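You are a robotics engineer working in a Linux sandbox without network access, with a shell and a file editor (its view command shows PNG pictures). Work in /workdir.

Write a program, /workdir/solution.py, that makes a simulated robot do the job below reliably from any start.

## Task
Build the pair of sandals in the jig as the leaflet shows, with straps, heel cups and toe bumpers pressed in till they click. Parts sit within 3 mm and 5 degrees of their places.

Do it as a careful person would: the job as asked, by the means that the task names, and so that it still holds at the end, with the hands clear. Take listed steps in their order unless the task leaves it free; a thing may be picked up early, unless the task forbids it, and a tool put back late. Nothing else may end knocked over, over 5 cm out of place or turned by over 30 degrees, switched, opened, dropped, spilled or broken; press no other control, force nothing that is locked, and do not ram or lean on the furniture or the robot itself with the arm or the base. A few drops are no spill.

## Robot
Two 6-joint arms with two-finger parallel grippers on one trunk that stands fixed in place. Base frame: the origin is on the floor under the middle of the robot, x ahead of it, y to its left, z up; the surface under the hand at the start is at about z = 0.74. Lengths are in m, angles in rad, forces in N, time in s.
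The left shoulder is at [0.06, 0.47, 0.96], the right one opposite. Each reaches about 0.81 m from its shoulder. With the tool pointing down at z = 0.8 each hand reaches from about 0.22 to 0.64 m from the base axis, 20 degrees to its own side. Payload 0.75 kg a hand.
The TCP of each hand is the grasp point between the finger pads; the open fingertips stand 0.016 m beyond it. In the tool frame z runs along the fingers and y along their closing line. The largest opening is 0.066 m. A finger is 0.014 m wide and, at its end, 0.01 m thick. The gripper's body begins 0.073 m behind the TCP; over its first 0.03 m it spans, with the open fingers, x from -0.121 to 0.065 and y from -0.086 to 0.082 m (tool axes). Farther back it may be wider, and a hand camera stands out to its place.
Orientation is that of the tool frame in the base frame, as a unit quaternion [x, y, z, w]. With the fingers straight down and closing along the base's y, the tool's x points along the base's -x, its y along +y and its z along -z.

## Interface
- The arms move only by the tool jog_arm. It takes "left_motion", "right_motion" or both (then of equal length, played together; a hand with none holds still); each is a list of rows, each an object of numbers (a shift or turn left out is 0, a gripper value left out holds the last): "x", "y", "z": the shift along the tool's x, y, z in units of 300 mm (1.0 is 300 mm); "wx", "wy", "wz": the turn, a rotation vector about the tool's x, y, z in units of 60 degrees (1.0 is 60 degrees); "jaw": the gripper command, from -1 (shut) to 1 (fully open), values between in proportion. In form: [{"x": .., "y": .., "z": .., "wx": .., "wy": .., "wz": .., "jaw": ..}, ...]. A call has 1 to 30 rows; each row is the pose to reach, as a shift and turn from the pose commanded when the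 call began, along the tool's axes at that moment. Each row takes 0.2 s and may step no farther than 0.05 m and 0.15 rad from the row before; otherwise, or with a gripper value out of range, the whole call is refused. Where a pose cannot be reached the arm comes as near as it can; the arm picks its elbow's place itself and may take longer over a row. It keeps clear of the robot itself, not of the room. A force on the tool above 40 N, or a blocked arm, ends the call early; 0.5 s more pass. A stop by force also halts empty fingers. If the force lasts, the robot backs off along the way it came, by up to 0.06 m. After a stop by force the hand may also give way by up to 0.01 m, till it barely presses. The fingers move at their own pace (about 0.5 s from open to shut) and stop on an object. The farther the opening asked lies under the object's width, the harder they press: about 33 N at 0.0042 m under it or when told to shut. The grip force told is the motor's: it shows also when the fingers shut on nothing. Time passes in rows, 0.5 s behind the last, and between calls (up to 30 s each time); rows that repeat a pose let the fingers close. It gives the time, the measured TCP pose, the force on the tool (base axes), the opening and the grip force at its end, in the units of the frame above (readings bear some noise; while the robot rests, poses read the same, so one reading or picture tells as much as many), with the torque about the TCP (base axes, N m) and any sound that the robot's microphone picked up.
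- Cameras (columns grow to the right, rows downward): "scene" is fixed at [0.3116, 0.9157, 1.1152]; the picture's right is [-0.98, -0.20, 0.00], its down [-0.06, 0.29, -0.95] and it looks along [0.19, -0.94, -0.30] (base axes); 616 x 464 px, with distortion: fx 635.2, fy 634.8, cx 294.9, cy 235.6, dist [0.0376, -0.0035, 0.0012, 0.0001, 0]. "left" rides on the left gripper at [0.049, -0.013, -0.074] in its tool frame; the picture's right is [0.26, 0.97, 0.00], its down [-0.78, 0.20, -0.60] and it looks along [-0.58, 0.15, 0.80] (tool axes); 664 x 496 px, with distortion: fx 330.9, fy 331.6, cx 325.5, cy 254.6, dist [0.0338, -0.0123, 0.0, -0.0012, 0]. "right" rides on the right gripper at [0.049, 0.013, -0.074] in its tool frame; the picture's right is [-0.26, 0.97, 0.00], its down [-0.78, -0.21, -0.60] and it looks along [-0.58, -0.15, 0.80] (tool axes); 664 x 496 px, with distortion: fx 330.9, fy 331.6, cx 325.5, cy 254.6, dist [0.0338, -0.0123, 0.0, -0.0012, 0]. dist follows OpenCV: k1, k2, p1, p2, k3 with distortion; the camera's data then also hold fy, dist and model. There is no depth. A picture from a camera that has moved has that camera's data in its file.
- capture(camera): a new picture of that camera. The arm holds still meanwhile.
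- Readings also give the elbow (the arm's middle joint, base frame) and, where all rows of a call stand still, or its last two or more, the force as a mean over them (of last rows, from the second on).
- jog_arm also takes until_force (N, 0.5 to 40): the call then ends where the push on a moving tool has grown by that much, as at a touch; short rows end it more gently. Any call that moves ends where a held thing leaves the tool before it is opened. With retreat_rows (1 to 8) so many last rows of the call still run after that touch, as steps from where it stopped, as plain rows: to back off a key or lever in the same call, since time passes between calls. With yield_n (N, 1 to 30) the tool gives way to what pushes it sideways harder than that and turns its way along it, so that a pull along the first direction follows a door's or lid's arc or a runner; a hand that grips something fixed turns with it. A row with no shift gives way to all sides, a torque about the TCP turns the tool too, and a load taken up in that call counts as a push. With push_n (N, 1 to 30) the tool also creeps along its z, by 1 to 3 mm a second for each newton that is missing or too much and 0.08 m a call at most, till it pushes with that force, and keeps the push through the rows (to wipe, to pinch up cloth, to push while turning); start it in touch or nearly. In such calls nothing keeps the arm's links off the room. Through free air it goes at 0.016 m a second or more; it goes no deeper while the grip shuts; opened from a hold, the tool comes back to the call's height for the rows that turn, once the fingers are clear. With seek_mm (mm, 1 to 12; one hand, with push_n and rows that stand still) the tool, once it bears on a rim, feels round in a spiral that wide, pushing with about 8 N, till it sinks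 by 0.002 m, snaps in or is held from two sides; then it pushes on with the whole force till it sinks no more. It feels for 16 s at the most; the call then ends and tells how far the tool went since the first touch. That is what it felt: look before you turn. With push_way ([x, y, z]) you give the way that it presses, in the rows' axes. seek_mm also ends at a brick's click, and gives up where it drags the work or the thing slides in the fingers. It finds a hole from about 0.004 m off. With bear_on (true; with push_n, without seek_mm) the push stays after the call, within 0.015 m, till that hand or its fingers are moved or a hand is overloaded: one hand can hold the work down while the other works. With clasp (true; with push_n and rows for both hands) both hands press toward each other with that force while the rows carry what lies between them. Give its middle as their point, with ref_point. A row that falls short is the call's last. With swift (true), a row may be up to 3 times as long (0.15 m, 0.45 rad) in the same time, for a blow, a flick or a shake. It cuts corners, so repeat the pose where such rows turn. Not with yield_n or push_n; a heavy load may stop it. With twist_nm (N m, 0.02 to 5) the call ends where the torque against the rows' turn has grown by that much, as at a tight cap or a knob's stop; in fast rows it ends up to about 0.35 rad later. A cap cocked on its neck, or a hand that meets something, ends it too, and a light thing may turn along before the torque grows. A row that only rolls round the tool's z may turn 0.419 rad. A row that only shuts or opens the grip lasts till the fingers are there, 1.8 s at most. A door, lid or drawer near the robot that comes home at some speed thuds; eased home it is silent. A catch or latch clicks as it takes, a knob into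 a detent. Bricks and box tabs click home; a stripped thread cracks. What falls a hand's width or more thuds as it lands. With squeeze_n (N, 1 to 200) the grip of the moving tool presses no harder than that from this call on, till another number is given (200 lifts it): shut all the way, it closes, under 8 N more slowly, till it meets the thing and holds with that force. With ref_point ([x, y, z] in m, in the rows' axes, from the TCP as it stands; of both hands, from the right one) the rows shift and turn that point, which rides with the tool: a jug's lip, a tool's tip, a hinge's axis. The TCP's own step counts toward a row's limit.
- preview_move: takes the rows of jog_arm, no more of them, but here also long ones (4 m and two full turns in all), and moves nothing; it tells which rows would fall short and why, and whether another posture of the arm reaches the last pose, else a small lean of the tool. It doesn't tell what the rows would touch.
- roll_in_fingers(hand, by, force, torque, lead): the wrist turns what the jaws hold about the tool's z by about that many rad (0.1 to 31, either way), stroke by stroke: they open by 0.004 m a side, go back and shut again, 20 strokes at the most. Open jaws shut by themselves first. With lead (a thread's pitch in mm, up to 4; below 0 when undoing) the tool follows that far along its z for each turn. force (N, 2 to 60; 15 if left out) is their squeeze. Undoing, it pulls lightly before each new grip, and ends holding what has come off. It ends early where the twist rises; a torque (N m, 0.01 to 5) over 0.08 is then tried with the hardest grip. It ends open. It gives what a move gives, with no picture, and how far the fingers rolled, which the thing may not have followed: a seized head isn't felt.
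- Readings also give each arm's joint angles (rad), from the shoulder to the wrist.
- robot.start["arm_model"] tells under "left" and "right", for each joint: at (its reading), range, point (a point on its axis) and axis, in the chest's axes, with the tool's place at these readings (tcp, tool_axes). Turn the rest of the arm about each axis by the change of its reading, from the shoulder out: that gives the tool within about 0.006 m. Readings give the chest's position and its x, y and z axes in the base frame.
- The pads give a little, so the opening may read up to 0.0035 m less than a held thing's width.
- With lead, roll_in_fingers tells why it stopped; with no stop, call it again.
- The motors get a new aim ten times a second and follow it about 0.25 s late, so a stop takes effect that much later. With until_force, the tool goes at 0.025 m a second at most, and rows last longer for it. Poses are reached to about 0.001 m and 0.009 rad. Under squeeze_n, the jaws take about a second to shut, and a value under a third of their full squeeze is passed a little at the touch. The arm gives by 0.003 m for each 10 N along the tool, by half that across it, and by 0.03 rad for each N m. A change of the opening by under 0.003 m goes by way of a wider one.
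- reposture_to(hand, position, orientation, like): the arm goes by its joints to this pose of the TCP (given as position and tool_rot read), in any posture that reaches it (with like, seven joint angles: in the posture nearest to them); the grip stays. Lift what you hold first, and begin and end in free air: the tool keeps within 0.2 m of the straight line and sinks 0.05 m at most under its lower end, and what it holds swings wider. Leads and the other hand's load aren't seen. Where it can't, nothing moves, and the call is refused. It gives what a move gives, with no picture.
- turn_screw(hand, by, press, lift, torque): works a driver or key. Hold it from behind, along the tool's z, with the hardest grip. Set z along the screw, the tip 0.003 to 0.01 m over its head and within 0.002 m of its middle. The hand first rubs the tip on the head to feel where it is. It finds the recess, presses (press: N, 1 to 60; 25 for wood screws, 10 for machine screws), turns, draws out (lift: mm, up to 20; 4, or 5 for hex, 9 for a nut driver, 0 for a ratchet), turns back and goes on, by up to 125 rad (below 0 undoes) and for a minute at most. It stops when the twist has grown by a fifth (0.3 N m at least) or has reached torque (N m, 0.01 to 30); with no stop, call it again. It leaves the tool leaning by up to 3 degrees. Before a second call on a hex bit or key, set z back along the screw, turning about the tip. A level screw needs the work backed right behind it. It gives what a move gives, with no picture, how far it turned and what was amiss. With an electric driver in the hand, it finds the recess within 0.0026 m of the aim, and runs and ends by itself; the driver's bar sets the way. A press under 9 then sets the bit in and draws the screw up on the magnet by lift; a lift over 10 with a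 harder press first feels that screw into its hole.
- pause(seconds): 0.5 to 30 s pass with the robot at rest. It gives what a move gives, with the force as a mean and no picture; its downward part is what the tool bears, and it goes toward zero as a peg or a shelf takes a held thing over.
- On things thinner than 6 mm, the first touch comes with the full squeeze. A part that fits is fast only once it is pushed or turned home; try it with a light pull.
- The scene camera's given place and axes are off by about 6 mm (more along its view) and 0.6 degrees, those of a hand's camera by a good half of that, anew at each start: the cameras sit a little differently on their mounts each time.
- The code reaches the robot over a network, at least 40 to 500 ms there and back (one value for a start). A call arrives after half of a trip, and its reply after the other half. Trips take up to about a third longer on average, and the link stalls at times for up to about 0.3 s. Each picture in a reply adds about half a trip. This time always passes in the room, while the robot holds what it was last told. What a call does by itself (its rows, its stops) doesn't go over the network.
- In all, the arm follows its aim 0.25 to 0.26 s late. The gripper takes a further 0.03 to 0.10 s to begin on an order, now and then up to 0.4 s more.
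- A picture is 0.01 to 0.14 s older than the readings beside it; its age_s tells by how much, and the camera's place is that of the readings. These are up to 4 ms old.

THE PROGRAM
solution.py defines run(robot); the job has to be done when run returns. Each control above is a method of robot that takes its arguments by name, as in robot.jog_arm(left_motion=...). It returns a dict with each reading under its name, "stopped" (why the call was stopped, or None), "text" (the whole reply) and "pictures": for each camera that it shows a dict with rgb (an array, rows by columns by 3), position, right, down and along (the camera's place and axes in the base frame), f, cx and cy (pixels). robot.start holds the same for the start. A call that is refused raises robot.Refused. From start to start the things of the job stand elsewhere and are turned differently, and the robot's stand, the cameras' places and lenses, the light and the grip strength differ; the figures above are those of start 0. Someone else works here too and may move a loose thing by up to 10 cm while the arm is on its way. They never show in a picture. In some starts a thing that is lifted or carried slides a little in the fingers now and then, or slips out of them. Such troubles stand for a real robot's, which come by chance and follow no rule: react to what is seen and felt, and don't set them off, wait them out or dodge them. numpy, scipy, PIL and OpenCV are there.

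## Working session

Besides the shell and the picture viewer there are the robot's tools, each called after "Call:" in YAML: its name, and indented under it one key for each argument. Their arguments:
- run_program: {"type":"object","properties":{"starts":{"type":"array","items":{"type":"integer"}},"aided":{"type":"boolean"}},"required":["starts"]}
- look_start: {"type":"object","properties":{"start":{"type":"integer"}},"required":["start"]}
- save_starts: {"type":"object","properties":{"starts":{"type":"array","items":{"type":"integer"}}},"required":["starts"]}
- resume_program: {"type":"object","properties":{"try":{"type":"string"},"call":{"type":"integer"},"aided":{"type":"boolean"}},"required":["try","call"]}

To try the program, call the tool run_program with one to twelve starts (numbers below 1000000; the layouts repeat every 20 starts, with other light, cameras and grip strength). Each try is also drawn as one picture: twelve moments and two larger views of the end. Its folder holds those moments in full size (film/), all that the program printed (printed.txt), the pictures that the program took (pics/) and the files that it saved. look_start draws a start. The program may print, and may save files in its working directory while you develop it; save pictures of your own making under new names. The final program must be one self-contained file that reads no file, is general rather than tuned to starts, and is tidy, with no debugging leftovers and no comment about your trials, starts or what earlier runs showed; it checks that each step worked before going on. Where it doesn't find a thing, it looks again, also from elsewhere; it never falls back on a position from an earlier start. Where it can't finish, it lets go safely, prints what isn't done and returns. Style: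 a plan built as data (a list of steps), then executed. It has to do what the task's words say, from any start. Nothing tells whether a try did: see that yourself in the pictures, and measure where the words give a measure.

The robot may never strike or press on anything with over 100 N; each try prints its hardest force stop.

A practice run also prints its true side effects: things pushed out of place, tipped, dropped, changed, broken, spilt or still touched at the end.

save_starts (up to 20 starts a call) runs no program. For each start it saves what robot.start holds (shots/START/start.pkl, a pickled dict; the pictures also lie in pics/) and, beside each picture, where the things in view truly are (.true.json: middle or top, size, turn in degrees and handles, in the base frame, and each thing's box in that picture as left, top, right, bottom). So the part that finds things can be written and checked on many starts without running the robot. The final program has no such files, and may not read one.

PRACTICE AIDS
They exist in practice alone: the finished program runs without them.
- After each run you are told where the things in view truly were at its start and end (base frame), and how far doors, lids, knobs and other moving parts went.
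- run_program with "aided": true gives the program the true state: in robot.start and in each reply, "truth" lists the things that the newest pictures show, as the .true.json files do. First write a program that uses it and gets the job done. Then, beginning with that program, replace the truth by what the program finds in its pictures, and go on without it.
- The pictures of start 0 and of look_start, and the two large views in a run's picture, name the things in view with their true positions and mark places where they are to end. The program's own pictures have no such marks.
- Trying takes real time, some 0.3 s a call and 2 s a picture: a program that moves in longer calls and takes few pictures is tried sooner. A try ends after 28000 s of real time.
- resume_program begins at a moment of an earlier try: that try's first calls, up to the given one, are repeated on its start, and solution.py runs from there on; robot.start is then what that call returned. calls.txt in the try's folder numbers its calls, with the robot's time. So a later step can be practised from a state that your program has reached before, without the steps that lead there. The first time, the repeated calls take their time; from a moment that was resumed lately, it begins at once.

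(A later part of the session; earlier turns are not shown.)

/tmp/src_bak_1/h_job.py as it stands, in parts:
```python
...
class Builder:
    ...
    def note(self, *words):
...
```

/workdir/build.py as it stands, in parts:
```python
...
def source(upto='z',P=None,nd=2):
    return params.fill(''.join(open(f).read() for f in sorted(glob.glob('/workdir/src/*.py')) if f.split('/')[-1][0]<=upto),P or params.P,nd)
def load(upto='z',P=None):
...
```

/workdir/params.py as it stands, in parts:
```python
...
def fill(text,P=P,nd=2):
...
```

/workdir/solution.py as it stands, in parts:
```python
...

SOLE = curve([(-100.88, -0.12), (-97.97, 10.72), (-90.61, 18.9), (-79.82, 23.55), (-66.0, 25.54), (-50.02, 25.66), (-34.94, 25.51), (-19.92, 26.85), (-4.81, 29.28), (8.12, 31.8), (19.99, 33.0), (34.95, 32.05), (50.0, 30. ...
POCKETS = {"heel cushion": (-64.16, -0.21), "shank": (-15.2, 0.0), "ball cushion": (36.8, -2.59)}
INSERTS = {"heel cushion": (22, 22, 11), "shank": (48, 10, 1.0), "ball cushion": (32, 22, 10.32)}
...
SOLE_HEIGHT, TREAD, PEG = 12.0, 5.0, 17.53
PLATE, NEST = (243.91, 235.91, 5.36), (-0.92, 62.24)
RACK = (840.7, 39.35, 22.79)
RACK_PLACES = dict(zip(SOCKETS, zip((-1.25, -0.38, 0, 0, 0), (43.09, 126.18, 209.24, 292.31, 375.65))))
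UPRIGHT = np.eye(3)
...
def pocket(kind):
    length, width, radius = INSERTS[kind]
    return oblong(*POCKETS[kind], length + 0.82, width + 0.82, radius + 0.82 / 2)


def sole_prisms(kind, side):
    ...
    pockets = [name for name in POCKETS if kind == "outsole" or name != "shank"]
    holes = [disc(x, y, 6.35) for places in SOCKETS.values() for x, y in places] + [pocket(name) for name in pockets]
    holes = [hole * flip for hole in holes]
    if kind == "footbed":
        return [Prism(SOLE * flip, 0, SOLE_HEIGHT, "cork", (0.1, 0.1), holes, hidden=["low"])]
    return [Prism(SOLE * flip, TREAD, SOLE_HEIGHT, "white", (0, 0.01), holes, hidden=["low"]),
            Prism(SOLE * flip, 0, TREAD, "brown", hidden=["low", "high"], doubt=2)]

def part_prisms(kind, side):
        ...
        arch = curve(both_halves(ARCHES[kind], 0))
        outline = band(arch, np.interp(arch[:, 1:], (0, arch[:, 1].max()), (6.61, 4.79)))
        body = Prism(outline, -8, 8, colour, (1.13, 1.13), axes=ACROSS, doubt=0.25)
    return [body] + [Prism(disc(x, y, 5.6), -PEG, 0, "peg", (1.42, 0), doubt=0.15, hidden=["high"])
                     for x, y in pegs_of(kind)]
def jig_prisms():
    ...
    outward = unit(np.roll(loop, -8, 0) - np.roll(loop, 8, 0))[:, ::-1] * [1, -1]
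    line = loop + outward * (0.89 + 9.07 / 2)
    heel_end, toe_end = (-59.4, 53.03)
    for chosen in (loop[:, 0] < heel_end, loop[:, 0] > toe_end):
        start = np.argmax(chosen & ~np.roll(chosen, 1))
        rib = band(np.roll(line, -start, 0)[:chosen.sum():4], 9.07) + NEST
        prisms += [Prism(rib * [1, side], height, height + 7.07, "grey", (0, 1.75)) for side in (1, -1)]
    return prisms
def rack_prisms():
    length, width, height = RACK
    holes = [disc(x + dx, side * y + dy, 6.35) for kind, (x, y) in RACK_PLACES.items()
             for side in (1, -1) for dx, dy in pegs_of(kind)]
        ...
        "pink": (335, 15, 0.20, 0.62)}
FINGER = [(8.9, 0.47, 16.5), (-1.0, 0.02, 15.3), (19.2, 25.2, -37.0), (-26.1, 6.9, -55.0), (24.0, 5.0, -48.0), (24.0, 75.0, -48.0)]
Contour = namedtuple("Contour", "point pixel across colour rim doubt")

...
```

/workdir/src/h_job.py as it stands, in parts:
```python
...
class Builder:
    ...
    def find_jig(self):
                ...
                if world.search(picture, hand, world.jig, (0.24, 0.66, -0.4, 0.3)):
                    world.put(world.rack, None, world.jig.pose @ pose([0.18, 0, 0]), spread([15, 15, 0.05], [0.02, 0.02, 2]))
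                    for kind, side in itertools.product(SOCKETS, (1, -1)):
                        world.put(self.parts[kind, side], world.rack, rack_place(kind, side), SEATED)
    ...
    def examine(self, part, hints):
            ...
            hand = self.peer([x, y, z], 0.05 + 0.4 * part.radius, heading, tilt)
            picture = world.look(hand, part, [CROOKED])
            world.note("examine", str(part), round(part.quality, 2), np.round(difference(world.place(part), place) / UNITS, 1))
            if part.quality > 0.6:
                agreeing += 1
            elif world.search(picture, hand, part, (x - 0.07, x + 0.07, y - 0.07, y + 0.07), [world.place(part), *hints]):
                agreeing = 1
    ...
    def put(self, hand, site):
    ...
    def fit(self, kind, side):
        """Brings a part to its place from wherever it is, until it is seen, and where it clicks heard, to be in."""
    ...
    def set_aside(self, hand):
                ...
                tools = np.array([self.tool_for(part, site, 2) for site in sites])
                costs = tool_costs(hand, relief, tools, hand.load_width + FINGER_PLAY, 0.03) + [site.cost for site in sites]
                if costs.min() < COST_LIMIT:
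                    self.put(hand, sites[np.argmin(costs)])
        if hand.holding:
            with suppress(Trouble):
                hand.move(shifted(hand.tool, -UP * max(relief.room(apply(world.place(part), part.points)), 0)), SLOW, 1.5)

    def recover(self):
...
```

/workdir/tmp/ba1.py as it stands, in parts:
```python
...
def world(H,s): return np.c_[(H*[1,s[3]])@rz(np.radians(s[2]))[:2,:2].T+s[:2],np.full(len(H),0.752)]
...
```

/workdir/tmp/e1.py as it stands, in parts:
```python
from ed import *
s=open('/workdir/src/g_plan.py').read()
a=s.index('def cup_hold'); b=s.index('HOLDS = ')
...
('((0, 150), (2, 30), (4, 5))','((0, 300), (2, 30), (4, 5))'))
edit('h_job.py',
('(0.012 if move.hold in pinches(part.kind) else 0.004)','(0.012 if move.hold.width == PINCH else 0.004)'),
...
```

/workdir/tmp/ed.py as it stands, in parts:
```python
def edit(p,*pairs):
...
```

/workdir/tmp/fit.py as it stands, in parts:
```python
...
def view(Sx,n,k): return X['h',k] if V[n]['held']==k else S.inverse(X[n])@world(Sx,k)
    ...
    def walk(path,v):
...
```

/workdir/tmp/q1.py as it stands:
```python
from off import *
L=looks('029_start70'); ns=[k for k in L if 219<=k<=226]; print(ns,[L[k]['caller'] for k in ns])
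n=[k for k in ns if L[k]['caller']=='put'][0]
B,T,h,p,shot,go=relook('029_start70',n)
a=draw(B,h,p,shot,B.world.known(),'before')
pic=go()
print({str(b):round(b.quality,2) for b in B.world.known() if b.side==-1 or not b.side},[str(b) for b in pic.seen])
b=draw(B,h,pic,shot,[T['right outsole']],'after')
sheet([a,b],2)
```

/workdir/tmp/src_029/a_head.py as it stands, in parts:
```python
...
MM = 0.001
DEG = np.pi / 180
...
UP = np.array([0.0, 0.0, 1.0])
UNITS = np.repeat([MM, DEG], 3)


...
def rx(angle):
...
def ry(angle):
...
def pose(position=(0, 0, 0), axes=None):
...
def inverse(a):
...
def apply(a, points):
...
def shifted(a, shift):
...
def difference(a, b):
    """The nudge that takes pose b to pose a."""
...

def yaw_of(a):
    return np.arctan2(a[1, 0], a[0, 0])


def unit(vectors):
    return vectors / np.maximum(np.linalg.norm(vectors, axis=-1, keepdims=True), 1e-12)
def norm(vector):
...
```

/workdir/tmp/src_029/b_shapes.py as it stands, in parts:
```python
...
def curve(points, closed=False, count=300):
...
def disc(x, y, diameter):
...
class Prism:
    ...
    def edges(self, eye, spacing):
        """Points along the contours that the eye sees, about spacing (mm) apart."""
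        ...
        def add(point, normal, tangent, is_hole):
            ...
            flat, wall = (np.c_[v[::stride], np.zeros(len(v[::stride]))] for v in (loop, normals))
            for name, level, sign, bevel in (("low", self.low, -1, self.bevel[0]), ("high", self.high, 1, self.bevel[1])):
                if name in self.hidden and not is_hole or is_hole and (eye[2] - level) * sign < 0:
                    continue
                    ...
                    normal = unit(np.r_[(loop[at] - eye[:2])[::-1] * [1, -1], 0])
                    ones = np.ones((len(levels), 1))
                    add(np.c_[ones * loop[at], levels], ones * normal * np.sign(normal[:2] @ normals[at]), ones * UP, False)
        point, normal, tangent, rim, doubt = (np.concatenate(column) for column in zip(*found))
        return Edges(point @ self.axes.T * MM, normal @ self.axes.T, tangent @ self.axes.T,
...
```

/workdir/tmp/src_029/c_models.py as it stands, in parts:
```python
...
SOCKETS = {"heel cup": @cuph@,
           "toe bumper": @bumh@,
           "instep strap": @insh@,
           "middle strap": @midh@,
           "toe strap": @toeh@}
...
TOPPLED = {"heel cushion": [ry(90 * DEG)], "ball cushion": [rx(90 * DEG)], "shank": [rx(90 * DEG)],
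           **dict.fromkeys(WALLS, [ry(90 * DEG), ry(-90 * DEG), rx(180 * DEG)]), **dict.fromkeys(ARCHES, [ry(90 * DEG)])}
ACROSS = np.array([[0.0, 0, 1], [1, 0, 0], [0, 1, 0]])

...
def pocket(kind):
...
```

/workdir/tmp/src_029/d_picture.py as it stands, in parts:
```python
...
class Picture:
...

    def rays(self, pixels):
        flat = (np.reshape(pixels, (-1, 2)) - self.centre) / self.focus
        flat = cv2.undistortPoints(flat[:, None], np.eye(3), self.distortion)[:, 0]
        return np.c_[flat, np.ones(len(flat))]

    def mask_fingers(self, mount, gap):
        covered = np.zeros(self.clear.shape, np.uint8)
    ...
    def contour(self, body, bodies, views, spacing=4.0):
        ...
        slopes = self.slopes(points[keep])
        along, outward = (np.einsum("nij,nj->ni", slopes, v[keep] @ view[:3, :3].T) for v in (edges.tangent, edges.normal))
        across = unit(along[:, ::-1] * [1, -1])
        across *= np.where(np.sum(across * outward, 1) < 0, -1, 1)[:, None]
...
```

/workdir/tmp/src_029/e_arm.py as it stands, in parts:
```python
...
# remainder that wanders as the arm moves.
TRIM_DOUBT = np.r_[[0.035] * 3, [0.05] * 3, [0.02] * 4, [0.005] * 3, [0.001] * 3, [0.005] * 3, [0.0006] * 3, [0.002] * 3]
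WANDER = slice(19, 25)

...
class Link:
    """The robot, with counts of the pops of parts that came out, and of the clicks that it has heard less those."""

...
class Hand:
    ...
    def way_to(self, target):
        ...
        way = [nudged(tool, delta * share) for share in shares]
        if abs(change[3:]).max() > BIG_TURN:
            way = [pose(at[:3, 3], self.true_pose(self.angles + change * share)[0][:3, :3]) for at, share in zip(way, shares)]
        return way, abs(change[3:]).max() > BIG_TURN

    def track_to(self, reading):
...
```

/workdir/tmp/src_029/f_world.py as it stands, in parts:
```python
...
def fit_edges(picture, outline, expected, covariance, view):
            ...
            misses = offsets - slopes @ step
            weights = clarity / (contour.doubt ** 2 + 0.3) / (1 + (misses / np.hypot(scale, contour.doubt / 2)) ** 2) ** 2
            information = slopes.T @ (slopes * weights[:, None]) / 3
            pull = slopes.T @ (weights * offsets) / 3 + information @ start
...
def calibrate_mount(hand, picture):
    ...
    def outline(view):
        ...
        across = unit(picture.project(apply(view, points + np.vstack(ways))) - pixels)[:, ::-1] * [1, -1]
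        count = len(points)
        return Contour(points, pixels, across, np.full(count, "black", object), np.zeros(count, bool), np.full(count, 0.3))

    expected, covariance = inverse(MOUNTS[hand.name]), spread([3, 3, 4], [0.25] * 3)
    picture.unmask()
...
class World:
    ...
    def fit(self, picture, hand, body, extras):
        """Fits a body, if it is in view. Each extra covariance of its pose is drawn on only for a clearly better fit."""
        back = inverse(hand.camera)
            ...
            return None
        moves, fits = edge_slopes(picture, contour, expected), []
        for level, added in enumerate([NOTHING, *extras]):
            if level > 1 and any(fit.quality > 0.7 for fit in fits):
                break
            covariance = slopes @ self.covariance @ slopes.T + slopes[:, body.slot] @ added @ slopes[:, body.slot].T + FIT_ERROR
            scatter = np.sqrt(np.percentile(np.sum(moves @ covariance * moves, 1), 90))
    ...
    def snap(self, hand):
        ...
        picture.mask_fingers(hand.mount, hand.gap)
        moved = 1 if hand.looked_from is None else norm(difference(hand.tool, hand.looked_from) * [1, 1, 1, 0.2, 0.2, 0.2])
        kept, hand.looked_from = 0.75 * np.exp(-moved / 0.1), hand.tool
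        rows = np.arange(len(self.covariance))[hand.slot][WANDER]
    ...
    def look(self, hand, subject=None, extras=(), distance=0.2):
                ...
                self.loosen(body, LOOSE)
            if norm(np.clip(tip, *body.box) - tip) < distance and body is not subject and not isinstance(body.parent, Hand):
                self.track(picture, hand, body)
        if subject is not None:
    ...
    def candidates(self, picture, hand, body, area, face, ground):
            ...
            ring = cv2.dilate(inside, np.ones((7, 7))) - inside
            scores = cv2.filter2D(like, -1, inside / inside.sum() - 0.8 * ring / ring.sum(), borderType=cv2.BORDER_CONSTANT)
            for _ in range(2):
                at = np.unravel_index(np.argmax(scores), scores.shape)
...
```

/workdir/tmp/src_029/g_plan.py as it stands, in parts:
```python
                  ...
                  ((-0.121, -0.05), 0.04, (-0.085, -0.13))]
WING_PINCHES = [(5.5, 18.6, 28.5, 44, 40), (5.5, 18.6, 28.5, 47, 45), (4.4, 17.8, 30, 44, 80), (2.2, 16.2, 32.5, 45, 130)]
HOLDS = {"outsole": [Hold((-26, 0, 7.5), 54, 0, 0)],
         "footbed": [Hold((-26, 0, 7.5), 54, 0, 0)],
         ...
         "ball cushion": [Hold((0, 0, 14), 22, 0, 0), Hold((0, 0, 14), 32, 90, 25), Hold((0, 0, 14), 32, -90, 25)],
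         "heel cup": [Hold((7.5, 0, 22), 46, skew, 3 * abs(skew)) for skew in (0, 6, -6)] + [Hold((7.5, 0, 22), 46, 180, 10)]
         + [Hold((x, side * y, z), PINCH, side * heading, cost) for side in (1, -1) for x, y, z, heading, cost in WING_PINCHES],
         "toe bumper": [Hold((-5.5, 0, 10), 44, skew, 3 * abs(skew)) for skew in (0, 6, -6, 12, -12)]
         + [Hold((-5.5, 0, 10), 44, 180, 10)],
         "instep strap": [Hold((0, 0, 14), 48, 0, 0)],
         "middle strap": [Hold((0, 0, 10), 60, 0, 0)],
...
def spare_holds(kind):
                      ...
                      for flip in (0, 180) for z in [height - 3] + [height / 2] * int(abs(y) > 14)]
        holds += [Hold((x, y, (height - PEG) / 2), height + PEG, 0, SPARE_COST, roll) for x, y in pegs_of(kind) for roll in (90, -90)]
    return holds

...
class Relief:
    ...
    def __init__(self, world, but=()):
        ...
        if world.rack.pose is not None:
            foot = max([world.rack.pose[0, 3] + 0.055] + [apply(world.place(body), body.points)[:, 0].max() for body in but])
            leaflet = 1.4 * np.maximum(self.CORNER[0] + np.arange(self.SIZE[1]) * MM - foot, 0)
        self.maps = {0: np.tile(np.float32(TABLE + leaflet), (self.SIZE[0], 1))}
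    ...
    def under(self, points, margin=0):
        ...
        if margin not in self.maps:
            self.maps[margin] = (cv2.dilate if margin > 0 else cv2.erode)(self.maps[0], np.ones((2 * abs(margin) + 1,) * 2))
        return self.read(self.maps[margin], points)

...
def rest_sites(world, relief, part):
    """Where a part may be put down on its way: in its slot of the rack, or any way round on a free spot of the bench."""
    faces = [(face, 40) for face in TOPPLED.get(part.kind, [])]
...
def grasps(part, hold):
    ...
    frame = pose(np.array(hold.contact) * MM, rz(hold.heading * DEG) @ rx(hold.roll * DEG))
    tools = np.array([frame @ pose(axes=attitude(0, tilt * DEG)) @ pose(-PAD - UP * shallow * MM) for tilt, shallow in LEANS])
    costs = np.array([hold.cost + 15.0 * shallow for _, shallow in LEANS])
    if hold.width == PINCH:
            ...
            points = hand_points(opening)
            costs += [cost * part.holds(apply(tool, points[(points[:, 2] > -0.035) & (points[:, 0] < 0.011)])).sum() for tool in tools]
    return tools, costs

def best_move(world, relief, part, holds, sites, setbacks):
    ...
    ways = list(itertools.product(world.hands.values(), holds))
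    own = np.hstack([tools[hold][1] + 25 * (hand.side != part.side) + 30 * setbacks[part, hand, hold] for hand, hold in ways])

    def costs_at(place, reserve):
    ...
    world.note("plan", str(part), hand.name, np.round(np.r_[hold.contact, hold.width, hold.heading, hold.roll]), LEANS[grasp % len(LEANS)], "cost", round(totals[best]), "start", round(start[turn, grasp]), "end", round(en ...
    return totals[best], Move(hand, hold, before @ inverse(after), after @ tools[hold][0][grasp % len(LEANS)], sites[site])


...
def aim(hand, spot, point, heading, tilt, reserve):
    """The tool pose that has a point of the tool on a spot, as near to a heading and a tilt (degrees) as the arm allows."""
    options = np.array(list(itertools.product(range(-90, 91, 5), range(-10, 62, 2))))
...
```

```bash
cd /workdir && python - <<'E'
import params,glob
for f in glob.glob('src/*.py'):
    s=open(f).read(); t=params.fill(s,params.P,2)
    if t!=s: open(f,'w').write(t); print('frozen',f)
import re,textwrap
s=open('src/c_models.py').read()
m=re.search(r'SOLE = curve\(\[(.*)\], closed=True\)\n',s)
pts=re.findall(r'\([^()]*\)',m.group(1))
lines=[', '.join(pts[i:i+6]) for i in range(0,len(pts),6)]
s=s.replace(m.group(0),'SOLE = curve(['+(',\n'+' '*14).join(lines)+'], closed=True)\n')
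open('src/c_models.py','w').write(s)
E
cd tmp && python - <<'E'
from ed import edit
edit('a_head.py',("UNITS = np.repeat([MM, DEG], 3)\n","UNITS = np.repeat([MM, DEG], 3)  # note\n"))
edit('b_shapes.py',
("""            for name, level, sign, bevel in (("low", self.low, -1, self.bevel[0]), ("high", self.high, 1, self.bevel[1])):
""","""            for name, level, sign, bevel in zip(("low", "high"), (self.low, self.high), (-1, 1), self.bevel):
"""),
("""                    ones = np.ones((len(levels), 1))
                    add(np.c_[ones * loop[at], levels], ones * normal * np.sign(normal[:2] @ normals[at]), ones * UP, False)
""","""                    outward, ones = normal * np.sign(normal[:2] @ normals[at]), np.ones((len(levels), 1))
                    add(np.c_[ones * loop[at], levels], ones * outward, ones * UP, False)
"""))
edit('c_models.py',
("""PLATE, NEST = (243.91, 235.91, 5.36), (-0.92, 62.24)
RACK = (840.7, 39.35, 22.79)
""","""PEG_WIDTH, HOLE_WIDTH, POCKET_PLAY, STRAP_THICKNESS = 5.6, 6.35, 0.82, (6.61, 4.79)
PLATE, NEST = (243.91, 235.91, 5.36), (-0.92, 62.24)
RIB_GAP, RIB_WIDTH, RIB_HEIGHT, RIB_ENDS = 0.89, 9.07, 7.07, (-59.4, 53.03)
RACK = (840.7, 39.35, 22.79)
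"""),
("""rx(180 * DEG)]), **dict.fromkeys(ARCHES, [ry(90 * DEG)])}""","""rx(180 * DEG)]),
           **dict.fromkeys(ARCHES, [ry(90 * DEG)])}"""),
("length + 0.82, width + 0.82, radius + 0.82 / 2","length + POCKET_PLAY, width + POCKET_PLAY, radius + POCKET_PLAY / 2"),
("""    holes = [disc(x, y, 6.35) for places in SOCKETS.values() for x, y in places] + [pocket(name) for name in pockets]
    holes = [hole * flip for hole in holes]
""","""    holes = [disc(x, y, HOLE_WIDTH) for places in SOCKETS.values() for x, y in places]
    holes = [hole * flip for hole in holes + [pocket(name) for name in pockets]]
"""),
(""""white", (0, 0.01), holes, hidden""",""""white", holes=holes, hidden"""),
("(0, arch[:, 1].max()), (6.61, 4.79))","(0, arch[:, 1].max()), STRAP_THICKNESS)"),
("disc(x, y, 5.6)","disc(x, y, PEG_WIDTH)"),
("(0.89 + 9.07 / 2)","(RIB_GAP + RIB_WIDTH / 2)"),
("""    heel_end, toe_end = (-59.4, 53.03)
    for chosen in (loop[:, 0] < heel_end, loop[:, 0] > toe_end):""","""    for chosen in (loop[:, 0] < RIB_ENDS[0], loop[:, 0] > RIB_ENDS[1]):"""),
("[:chosen.sum():4], 9.07)","[:chosen.sum():4], RIB_WIDTH)"),
("height + 7.07,","height + RIB_HEIGHT,"),
("side * y + dy, 6.35)","side * y + dy, HOLE_WIDTH)"))
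edit('d_picture.py',
("(-26.1, 6.9, -55.0), (24.0, 5.0, -48.0)","(-26.1, 6.9, -55.0),\n          (24.0, 5.0, -48.0)"),
("""        along, outward = (np.einsum("nij,nj->ni", slopes, v[keep] @ view[:3, :3].T) for v in (edges.tangent, edges.normal))
""","""        along, outward = (np.einsum("nij,nj->ni", slopes, vectors[keep] @ view[:3, :3].T)
                          for vectors in (edges.tangent, edges.normal))
"""))
edit('e_arm.py',
("""TRIM_DOUBT = np.r_[[0.035] * 3, [0.05] * 3, [0.02] * 4, [0.005] * 3, [0.001] * 3, [0.005] * 3, [0.0006] * 3, [0.002] * 3]
""","""TRIM_DOUBT = np.repeat([0.035, 0.05, 0.02, 0.005, 0.001, 0.005, 0.0006, 0.002], [3, 3, 4, 3, 3, 3, 3, 3])
"""),
("""        if abs(change[3:]).max() > BIG_TURN:
            way = [pose(at[:3, 3], self.true_pose(self.angles + change * share)[0][:3, :3]) for at, share in zip(way, shares)]
        return way, abs(change[3:]).max() > BIG_TURN
""","""        roundabout = abs(change[3:]).max() > BIG_TURN
        if roundabout:
            way = [pose(at[:3, 3], self.true_pose(self.angles + change * share)[0][:3, :3])
                   for at, share in zip(way, shares)]
        return way, roundabout
"""),
('''    """The robot, with counts of the pops of parts that came out, and of the clicks that it has heard less those."""''',
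 '''    """The robot's controls. Counts the pops of parts that come out, and the clicks of parts that are still in."""'''))
edit('f_world.py',
("""            weights = clarity / (contour.doubt ** 2 + 0.3) / (1 + (misses / np.hypot(scale, contour.doubt / 2)) ** 2) ** 2
""","""            outlying = (1 + (misses / np.hypot(scale, contour.doubt / 2)) ** 2) ** 2
            weights = clarity / (contour.doubt ** 2 + 0.3) / outlying
"""),
("""        count = len(points)
        return Contour(points, pixels, across, np.full(count, "black", object), np.zeros(count, bool), np.full(count, 0.3))
""","""        count = len(points)
        return Contour(points, pixels, across, np.full(count, "black", object), np.zeros(count, bool),
                       np.full(count, 0.3))
"""),
('''"""Fits a body, if it is in view. Each extra covariance of its pose is drawn on only for a clearly better fit."""''',
 '''"""Fits a body, if it is in view. An extra covariance of its pose is used only for a clearly better fit."""'''),
("""        moves, fits = edge_slopes(picture, contour, expected), []
""","""        moves, own, fits = edge_slopes(picture, contour, expected), slopes[:, body.slot], []
"""),
("slopes[:, body.slot] @ added @ slopes[:, body.slot].T + FIT_ERROR","own @ added @ own.T + FIT_ERROR"),
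("""        moved = 1 if hand.looked_from is None else norm(difference(hand.tool, hand.looked_from) * [1, 1, 1, 0.2, 0.2, 0.2])
""","""        moved = 1 if hand.looked_from is None else norm(difference(hand.tool, hand.looked_from) * np.repeat([1, 0.2], 3))
"""),
("""            if norm(np.clip(tip, *body.box) - tip) < distance and body is not subject and not isinstance(body.parent, Hand):
""","""            near = norm(np.clip(tip, *body.box) - tip) < distance
            if near and body is not subject and not isinstance(body.parent, Hand):
"""),
("""            scores = cv2.filter2D(like, -1, inside / inside.sum() - 0.8 * ring / ring.sum(), borderType=cv2.BORDER_CONSTANT)
""","""            template = inside / inside.sum() - 0.8 * ring / ring.sum()
            scores = cv2.filter2D(like, -1, template, borderType=cv2.BORDER_CONSTANT)
"""))
edit('f_world.py',
("""        moved = 1 if hand.looked_from is None else norm(difference(hand.tool, hand.looked_from) * np.repeat([1, 0.2], 3))
        kept, hand.looked_from = 0.75 * np.exp(-moved / 0.1), hand.tool
""","""        moved = np.ones(6) if hand.looked_from is None else difference(hand.tool, hand.looked_from)
        kept, hand.looked_from = 0.75 * np.exp(-norm(moved * np.repeat([10, 2], 3))), hand.tool
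"""))
edit('g_plan.py',
("""(4.4, 17.8, 30, 44, 80), (2.2, 16.2, 32.5, 45, 130)]""","""(4.4, 17.8, 30, 44, 80),
                (2.2, 16.2, 32.5, 45, 130)]"""),
("""for skew in (0, 6, -6)] + [Hold((7.5, 0, 22), 46, 180, 10)]
         + [Hold((x, side * y, z), PINCH, side * heading, cost) for side in (1, -1) for x, y, z, heading, cost in WING_PINCHES],
""","""for skew in (0, 6, -6)]
         + [Hold((7.5, 0, 22), 46, 180, 10)]
         + [Hold((x, side * y, z), PINCH, side * heading, cost)
            for side in (1, -1) for x, y, z, heading, cost in WING_PINCHES],
"""),
("""SPARE_COST, roll) for x, y in pegs_of(kind) for roll in (90, -90)]""","""SPARE_COST, roll)
                  for x, y in pegs_of(kind) for roll in (90, -90)]"""),
("""            foot = max([world.rack.pose[0, 3] + 0.055] + [apply(world.place(body), body.points)[:, 0].max() for body in but])
""","""            far_ends = [apply(world.place(body), body.points)[:, 0].max() for body in but]
            foot = max([world.rack.pose[0, 3] + 0.055, *far_ends])
"""),
("""            self.maps[margin] = (cv2.dilate if margin > 0 else cv2.erode)(self.maps[0], np.ones((2 * abs(margin) + 1,) * 2))
""","""            window = np.ones((2 * abs(margin) + 1,) * 2)
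            self.maps[margin] = cv2.dilate(self.maps[0], window) if margin > 0 else cv2.erode(self.maps[0], window)
"""),
("Where a part may be put down on its way: in its slot of the rack, or any way round on a free spot of the bench.","Where a part may be put down on its way: in its slot of the rack, or on a free spot of the bench."),
("""pose(-PAD - UP * shallow * MM) for tilt, shallow in LEANS])""","""pose(-PAD - UP * shallow * MM)
                      for tilt, shallow in LEANS])"""),
("""            costs += [cost * part.holds(apply(tool, points[(points[:, 2] > -0.035) & (points[:, 0] < 0.011)])).sum() for tool in tools]
""","""            tips = points[(points[:, 2] > -0.035) & (points[:, 0] < 0.011)]
            costs += [cost * part.holds(apply(tool, tips)).sum() for tool in tools]
"""),
("""30 * setbacks[part, hand, hold] for hand, hold in ways])""","""30 * setbacks[part, hand, hold]
                     for hand, hold in ways])"""),
("""    return totals[best], Move(hand, hold, before @ inverse(after), after @ tools[hold][0][grasp % len(LEANS)], sites[site])
""","""    tool = after @ tools[hold][0][grasp % len(LEANS)]
    return totals[best], Move(hand, hold, before @ inverse(after), tool, sites[site])
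"""),
("The tool pose that has a point of the tool on a spot, as near to a heading and a tilt (degrees) as the arm allows.","The pose that has a point of the tool on a spot, as near to a heading and tilt (degrees) as the arm allows."))
edit('h_job.py',
("""                    world.put(world.rack, None, world.jig.pose @ pose([0.18, 0, 0]), spread([15, 15, 0.05], [0.02, 0.02, 2]))
""","""                    behind = world.jig.pose @ pose([0.18, 0, 0])
                    world.put(world.rack, None, behind, spread([15, 15, 0.05], [0.02, 0.02, 2]))
"""),
("""            picture = world.look(hand, part, [CROOKED])
            world.note("examine",""","""            picture, area = world.look(hand, part, [CROOKED]), (x - 0.07, x + 0.07, y - 0.07, y + 0.07)
            world.note("examine","""),
("""part, (x - 0.07, x + 0.07, y - 0.07, y + 0.07), [world.place(part), *hints]):""","""part, area, [world.place(part), *hints]):"""),
("""                costs = tool_costs(hand, relief, tools, hand.load_width + FINGER_PLAY, 0.03) + [site.cost for site in sites]
""","""                costs = tool_costs(hand, relief, tools, hand.load_width + FINGER_PLAY, 0.03)
                costs += [site.cost for site in sites]
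"""),
("""                hand.move(shifted(hand.tool, -UP * max(relief.room(apply(world.place(part), part.points)), 0)), SLOW, 1.5)
""","""                drop = max(relief.room(apply(world.place(part), part.points)), 0)
                hand.move(shifted(hand.tool, -UP * drop), SLOW, 1.5)
"""))
E
cd .. && python mk.py final && awk 'length>120{print FNR": "length": "$0}' solution.py | cut -c1-200; python - <<'E'
import ast,re,builtins
src=open('/workdir/solution.py').read(); t=ast.parse(src)
# unused locals / globals / attributes
names=[n.id for n in ast.walk(t) if isinstance(n,ast.Name) and isinstance(n.ctx,ast.Load)]
attrs=[n.attr for n in ast.walk(t) if isinstance(n,ast.Attribute) and isinstance(n.ctx,ast.Load)]
for n in t.body:
    if isinstance(n,(ast.FunctionDef,ast.ClassDef)) and n.name not in names: print('unused top',n.name)
    if isinstance(n,ast.Assign):
        for x in ast.walk(n):
            if isinstance(x,ast.Name) and isinstance(x.ctx,ast.Store) and x.id.isupper() and x.id not in names: print('unused const',x.id)
for f in ast.walk(t):
    if isinstance(f,ast.FunctionDef):
        st={x.id for x in ast.walk(f) if isinstance(x,ast.Name) and isinstance(x.ctx,ast.Store)}|{a.arg for a in f.args.args}
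        ld={x.id for x in ast.walk(f) if isinstance(x,ast.Name) and isinstance(x.ctx,ast.Load)}
        u=st-ld-{'_','self'}
        if u: print(f.name,u)
        if f.name not in names and f.name not in attrs and not f.name.startswith('__') and f'"{f.name}"' not in src: print('unused def',f.name)
for n in ast.walk(t):
    if isinstance(n,ast.Attribute) and isinstance(n.ctx,ast.Store) and n.attr not in attrs: print('unused attr',n.attr)
alls={x.id for x in ast.walk(t) if isinstance(x,ast.Name) and isinstance(x.ctx,ast.Store)}|{a.arg for f in ast.walk(t) if isinstance(f,(ast.FunctionDef,ast.Lambda)) for a in f.args.args+([f.args.kwarg] if f.args.kwarg else [])}|{f.name for f in ast.walk(t) if isinstance(f,(ast.FunctionDef,ast.ClassDef))}
print(set(names)-alls-set(dir(builtins)))
E
```

```text
frozen src/d_picture.py
frozen src/c_models.py
1877 lines
unused top yaw_of
unused top run
unused def yaw_of
unused def rays
{'Counter', 'itertools', 'trouble', 'refusal', 'suppress', 'cv2', 'np', 'CubicSpline', 'Rotation', 'namedtuple'}
```

```bash
cd /workdir/tmp && python - <<'E'
from ed import edit
edit('a_head.py',("""def yaw_of(a):
    return np.arctan2(a[1, 0], a[0, 0])


""",""))
edit('d_picture.py',("""    def rays(self, pixels):
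        flat = (np.reshape(pixels, (-1, 2)) - self.centre) / self.focus
        flat = cv2.undistortPoints(flat[:, None], np.eye(3), self.distortion)[:, 0]
        return np.c_[flat, np.ones(len(flat))]

""",""))
E
cd .. && grep -n "yaw_of\|\.rays" dev.py; python mk.py final && cd tmp && OMP_NUM_THREADS=1 python q1.py && cd .. && grep -n "#" solution.py | cut -c1-150 && grep -n "truth\|open(\|import" solution.py
```

```text
1868 lines
[220, 223, 225] ['pick', 'put', 'put']
{'jig': 0.79, 'rack': 0.76, 'right outsole': 0.24, 'right footbed': 0.91, 'right shank': 0, 'right heel cushion': 0.86, 'right ball cushion': 0, 'right heel cup': 0.81, 'right toe bumper': 0.91, 'right instep strap': 0, 'right middle strap': 0, 'right toe strap': 0} ['left outsole', 'right toe bumper', 'right heel cup', 'right heel cushion', 'rack', 'right footbed', 'jig']
17:# ---------------------------------------------------------------- poses (4 x 4 matrices)
84:# ---------------------------------------------------------------- shapes (outlines in mm)
221:# ---------------------------------------------------------------- the things of the job (mm; left sandal, toe to +x)
366:# ---------------------------------------------------------------- pictures
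553:# ---------------------------------------------------------------- the arms
566:# The trim takes readings to true poses: joint offsets, bending under weight, shifts of base and tool, and a
567:# remainder that wanders as the arm moves.
571:# The lag takes commands to readings: a bias and a friction band for each joint, sag under weight, and a shift of
572:# the controller's aim.
844:# ---------------------------------------------------------------- what is known of the bench
1171:# ---------------------------------------------------------------- choosing a grasp
1388:# ---------------------------------------------------------------- the job
1406:# How deep (mm) a part sinks into its place, and how high its worst corner may stand for it to count as in there.
1422:    # ------------------------------------------------------------ moving about
1453:    # ------------------------------------------------------------ looking round
1549:    # ------------------------------------------------------------ where a part is, against where it is to go
1575:    # ------------------------------------------------------------ picking
1653:    # ------------------------------------------------------------ putting down
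1725:    # ------------------------------------------------------------ pressing home
1773:    # ------------------------------------------------------------ the steps
2:import itertools
3:from collections import Counter, namedtuple
4:from contextlib import suppress
6:import cv2
7:import numpy as np
8:from scipy.interpolate import CubicSpline
9:from scipy.spatial.transform import Rotation
```

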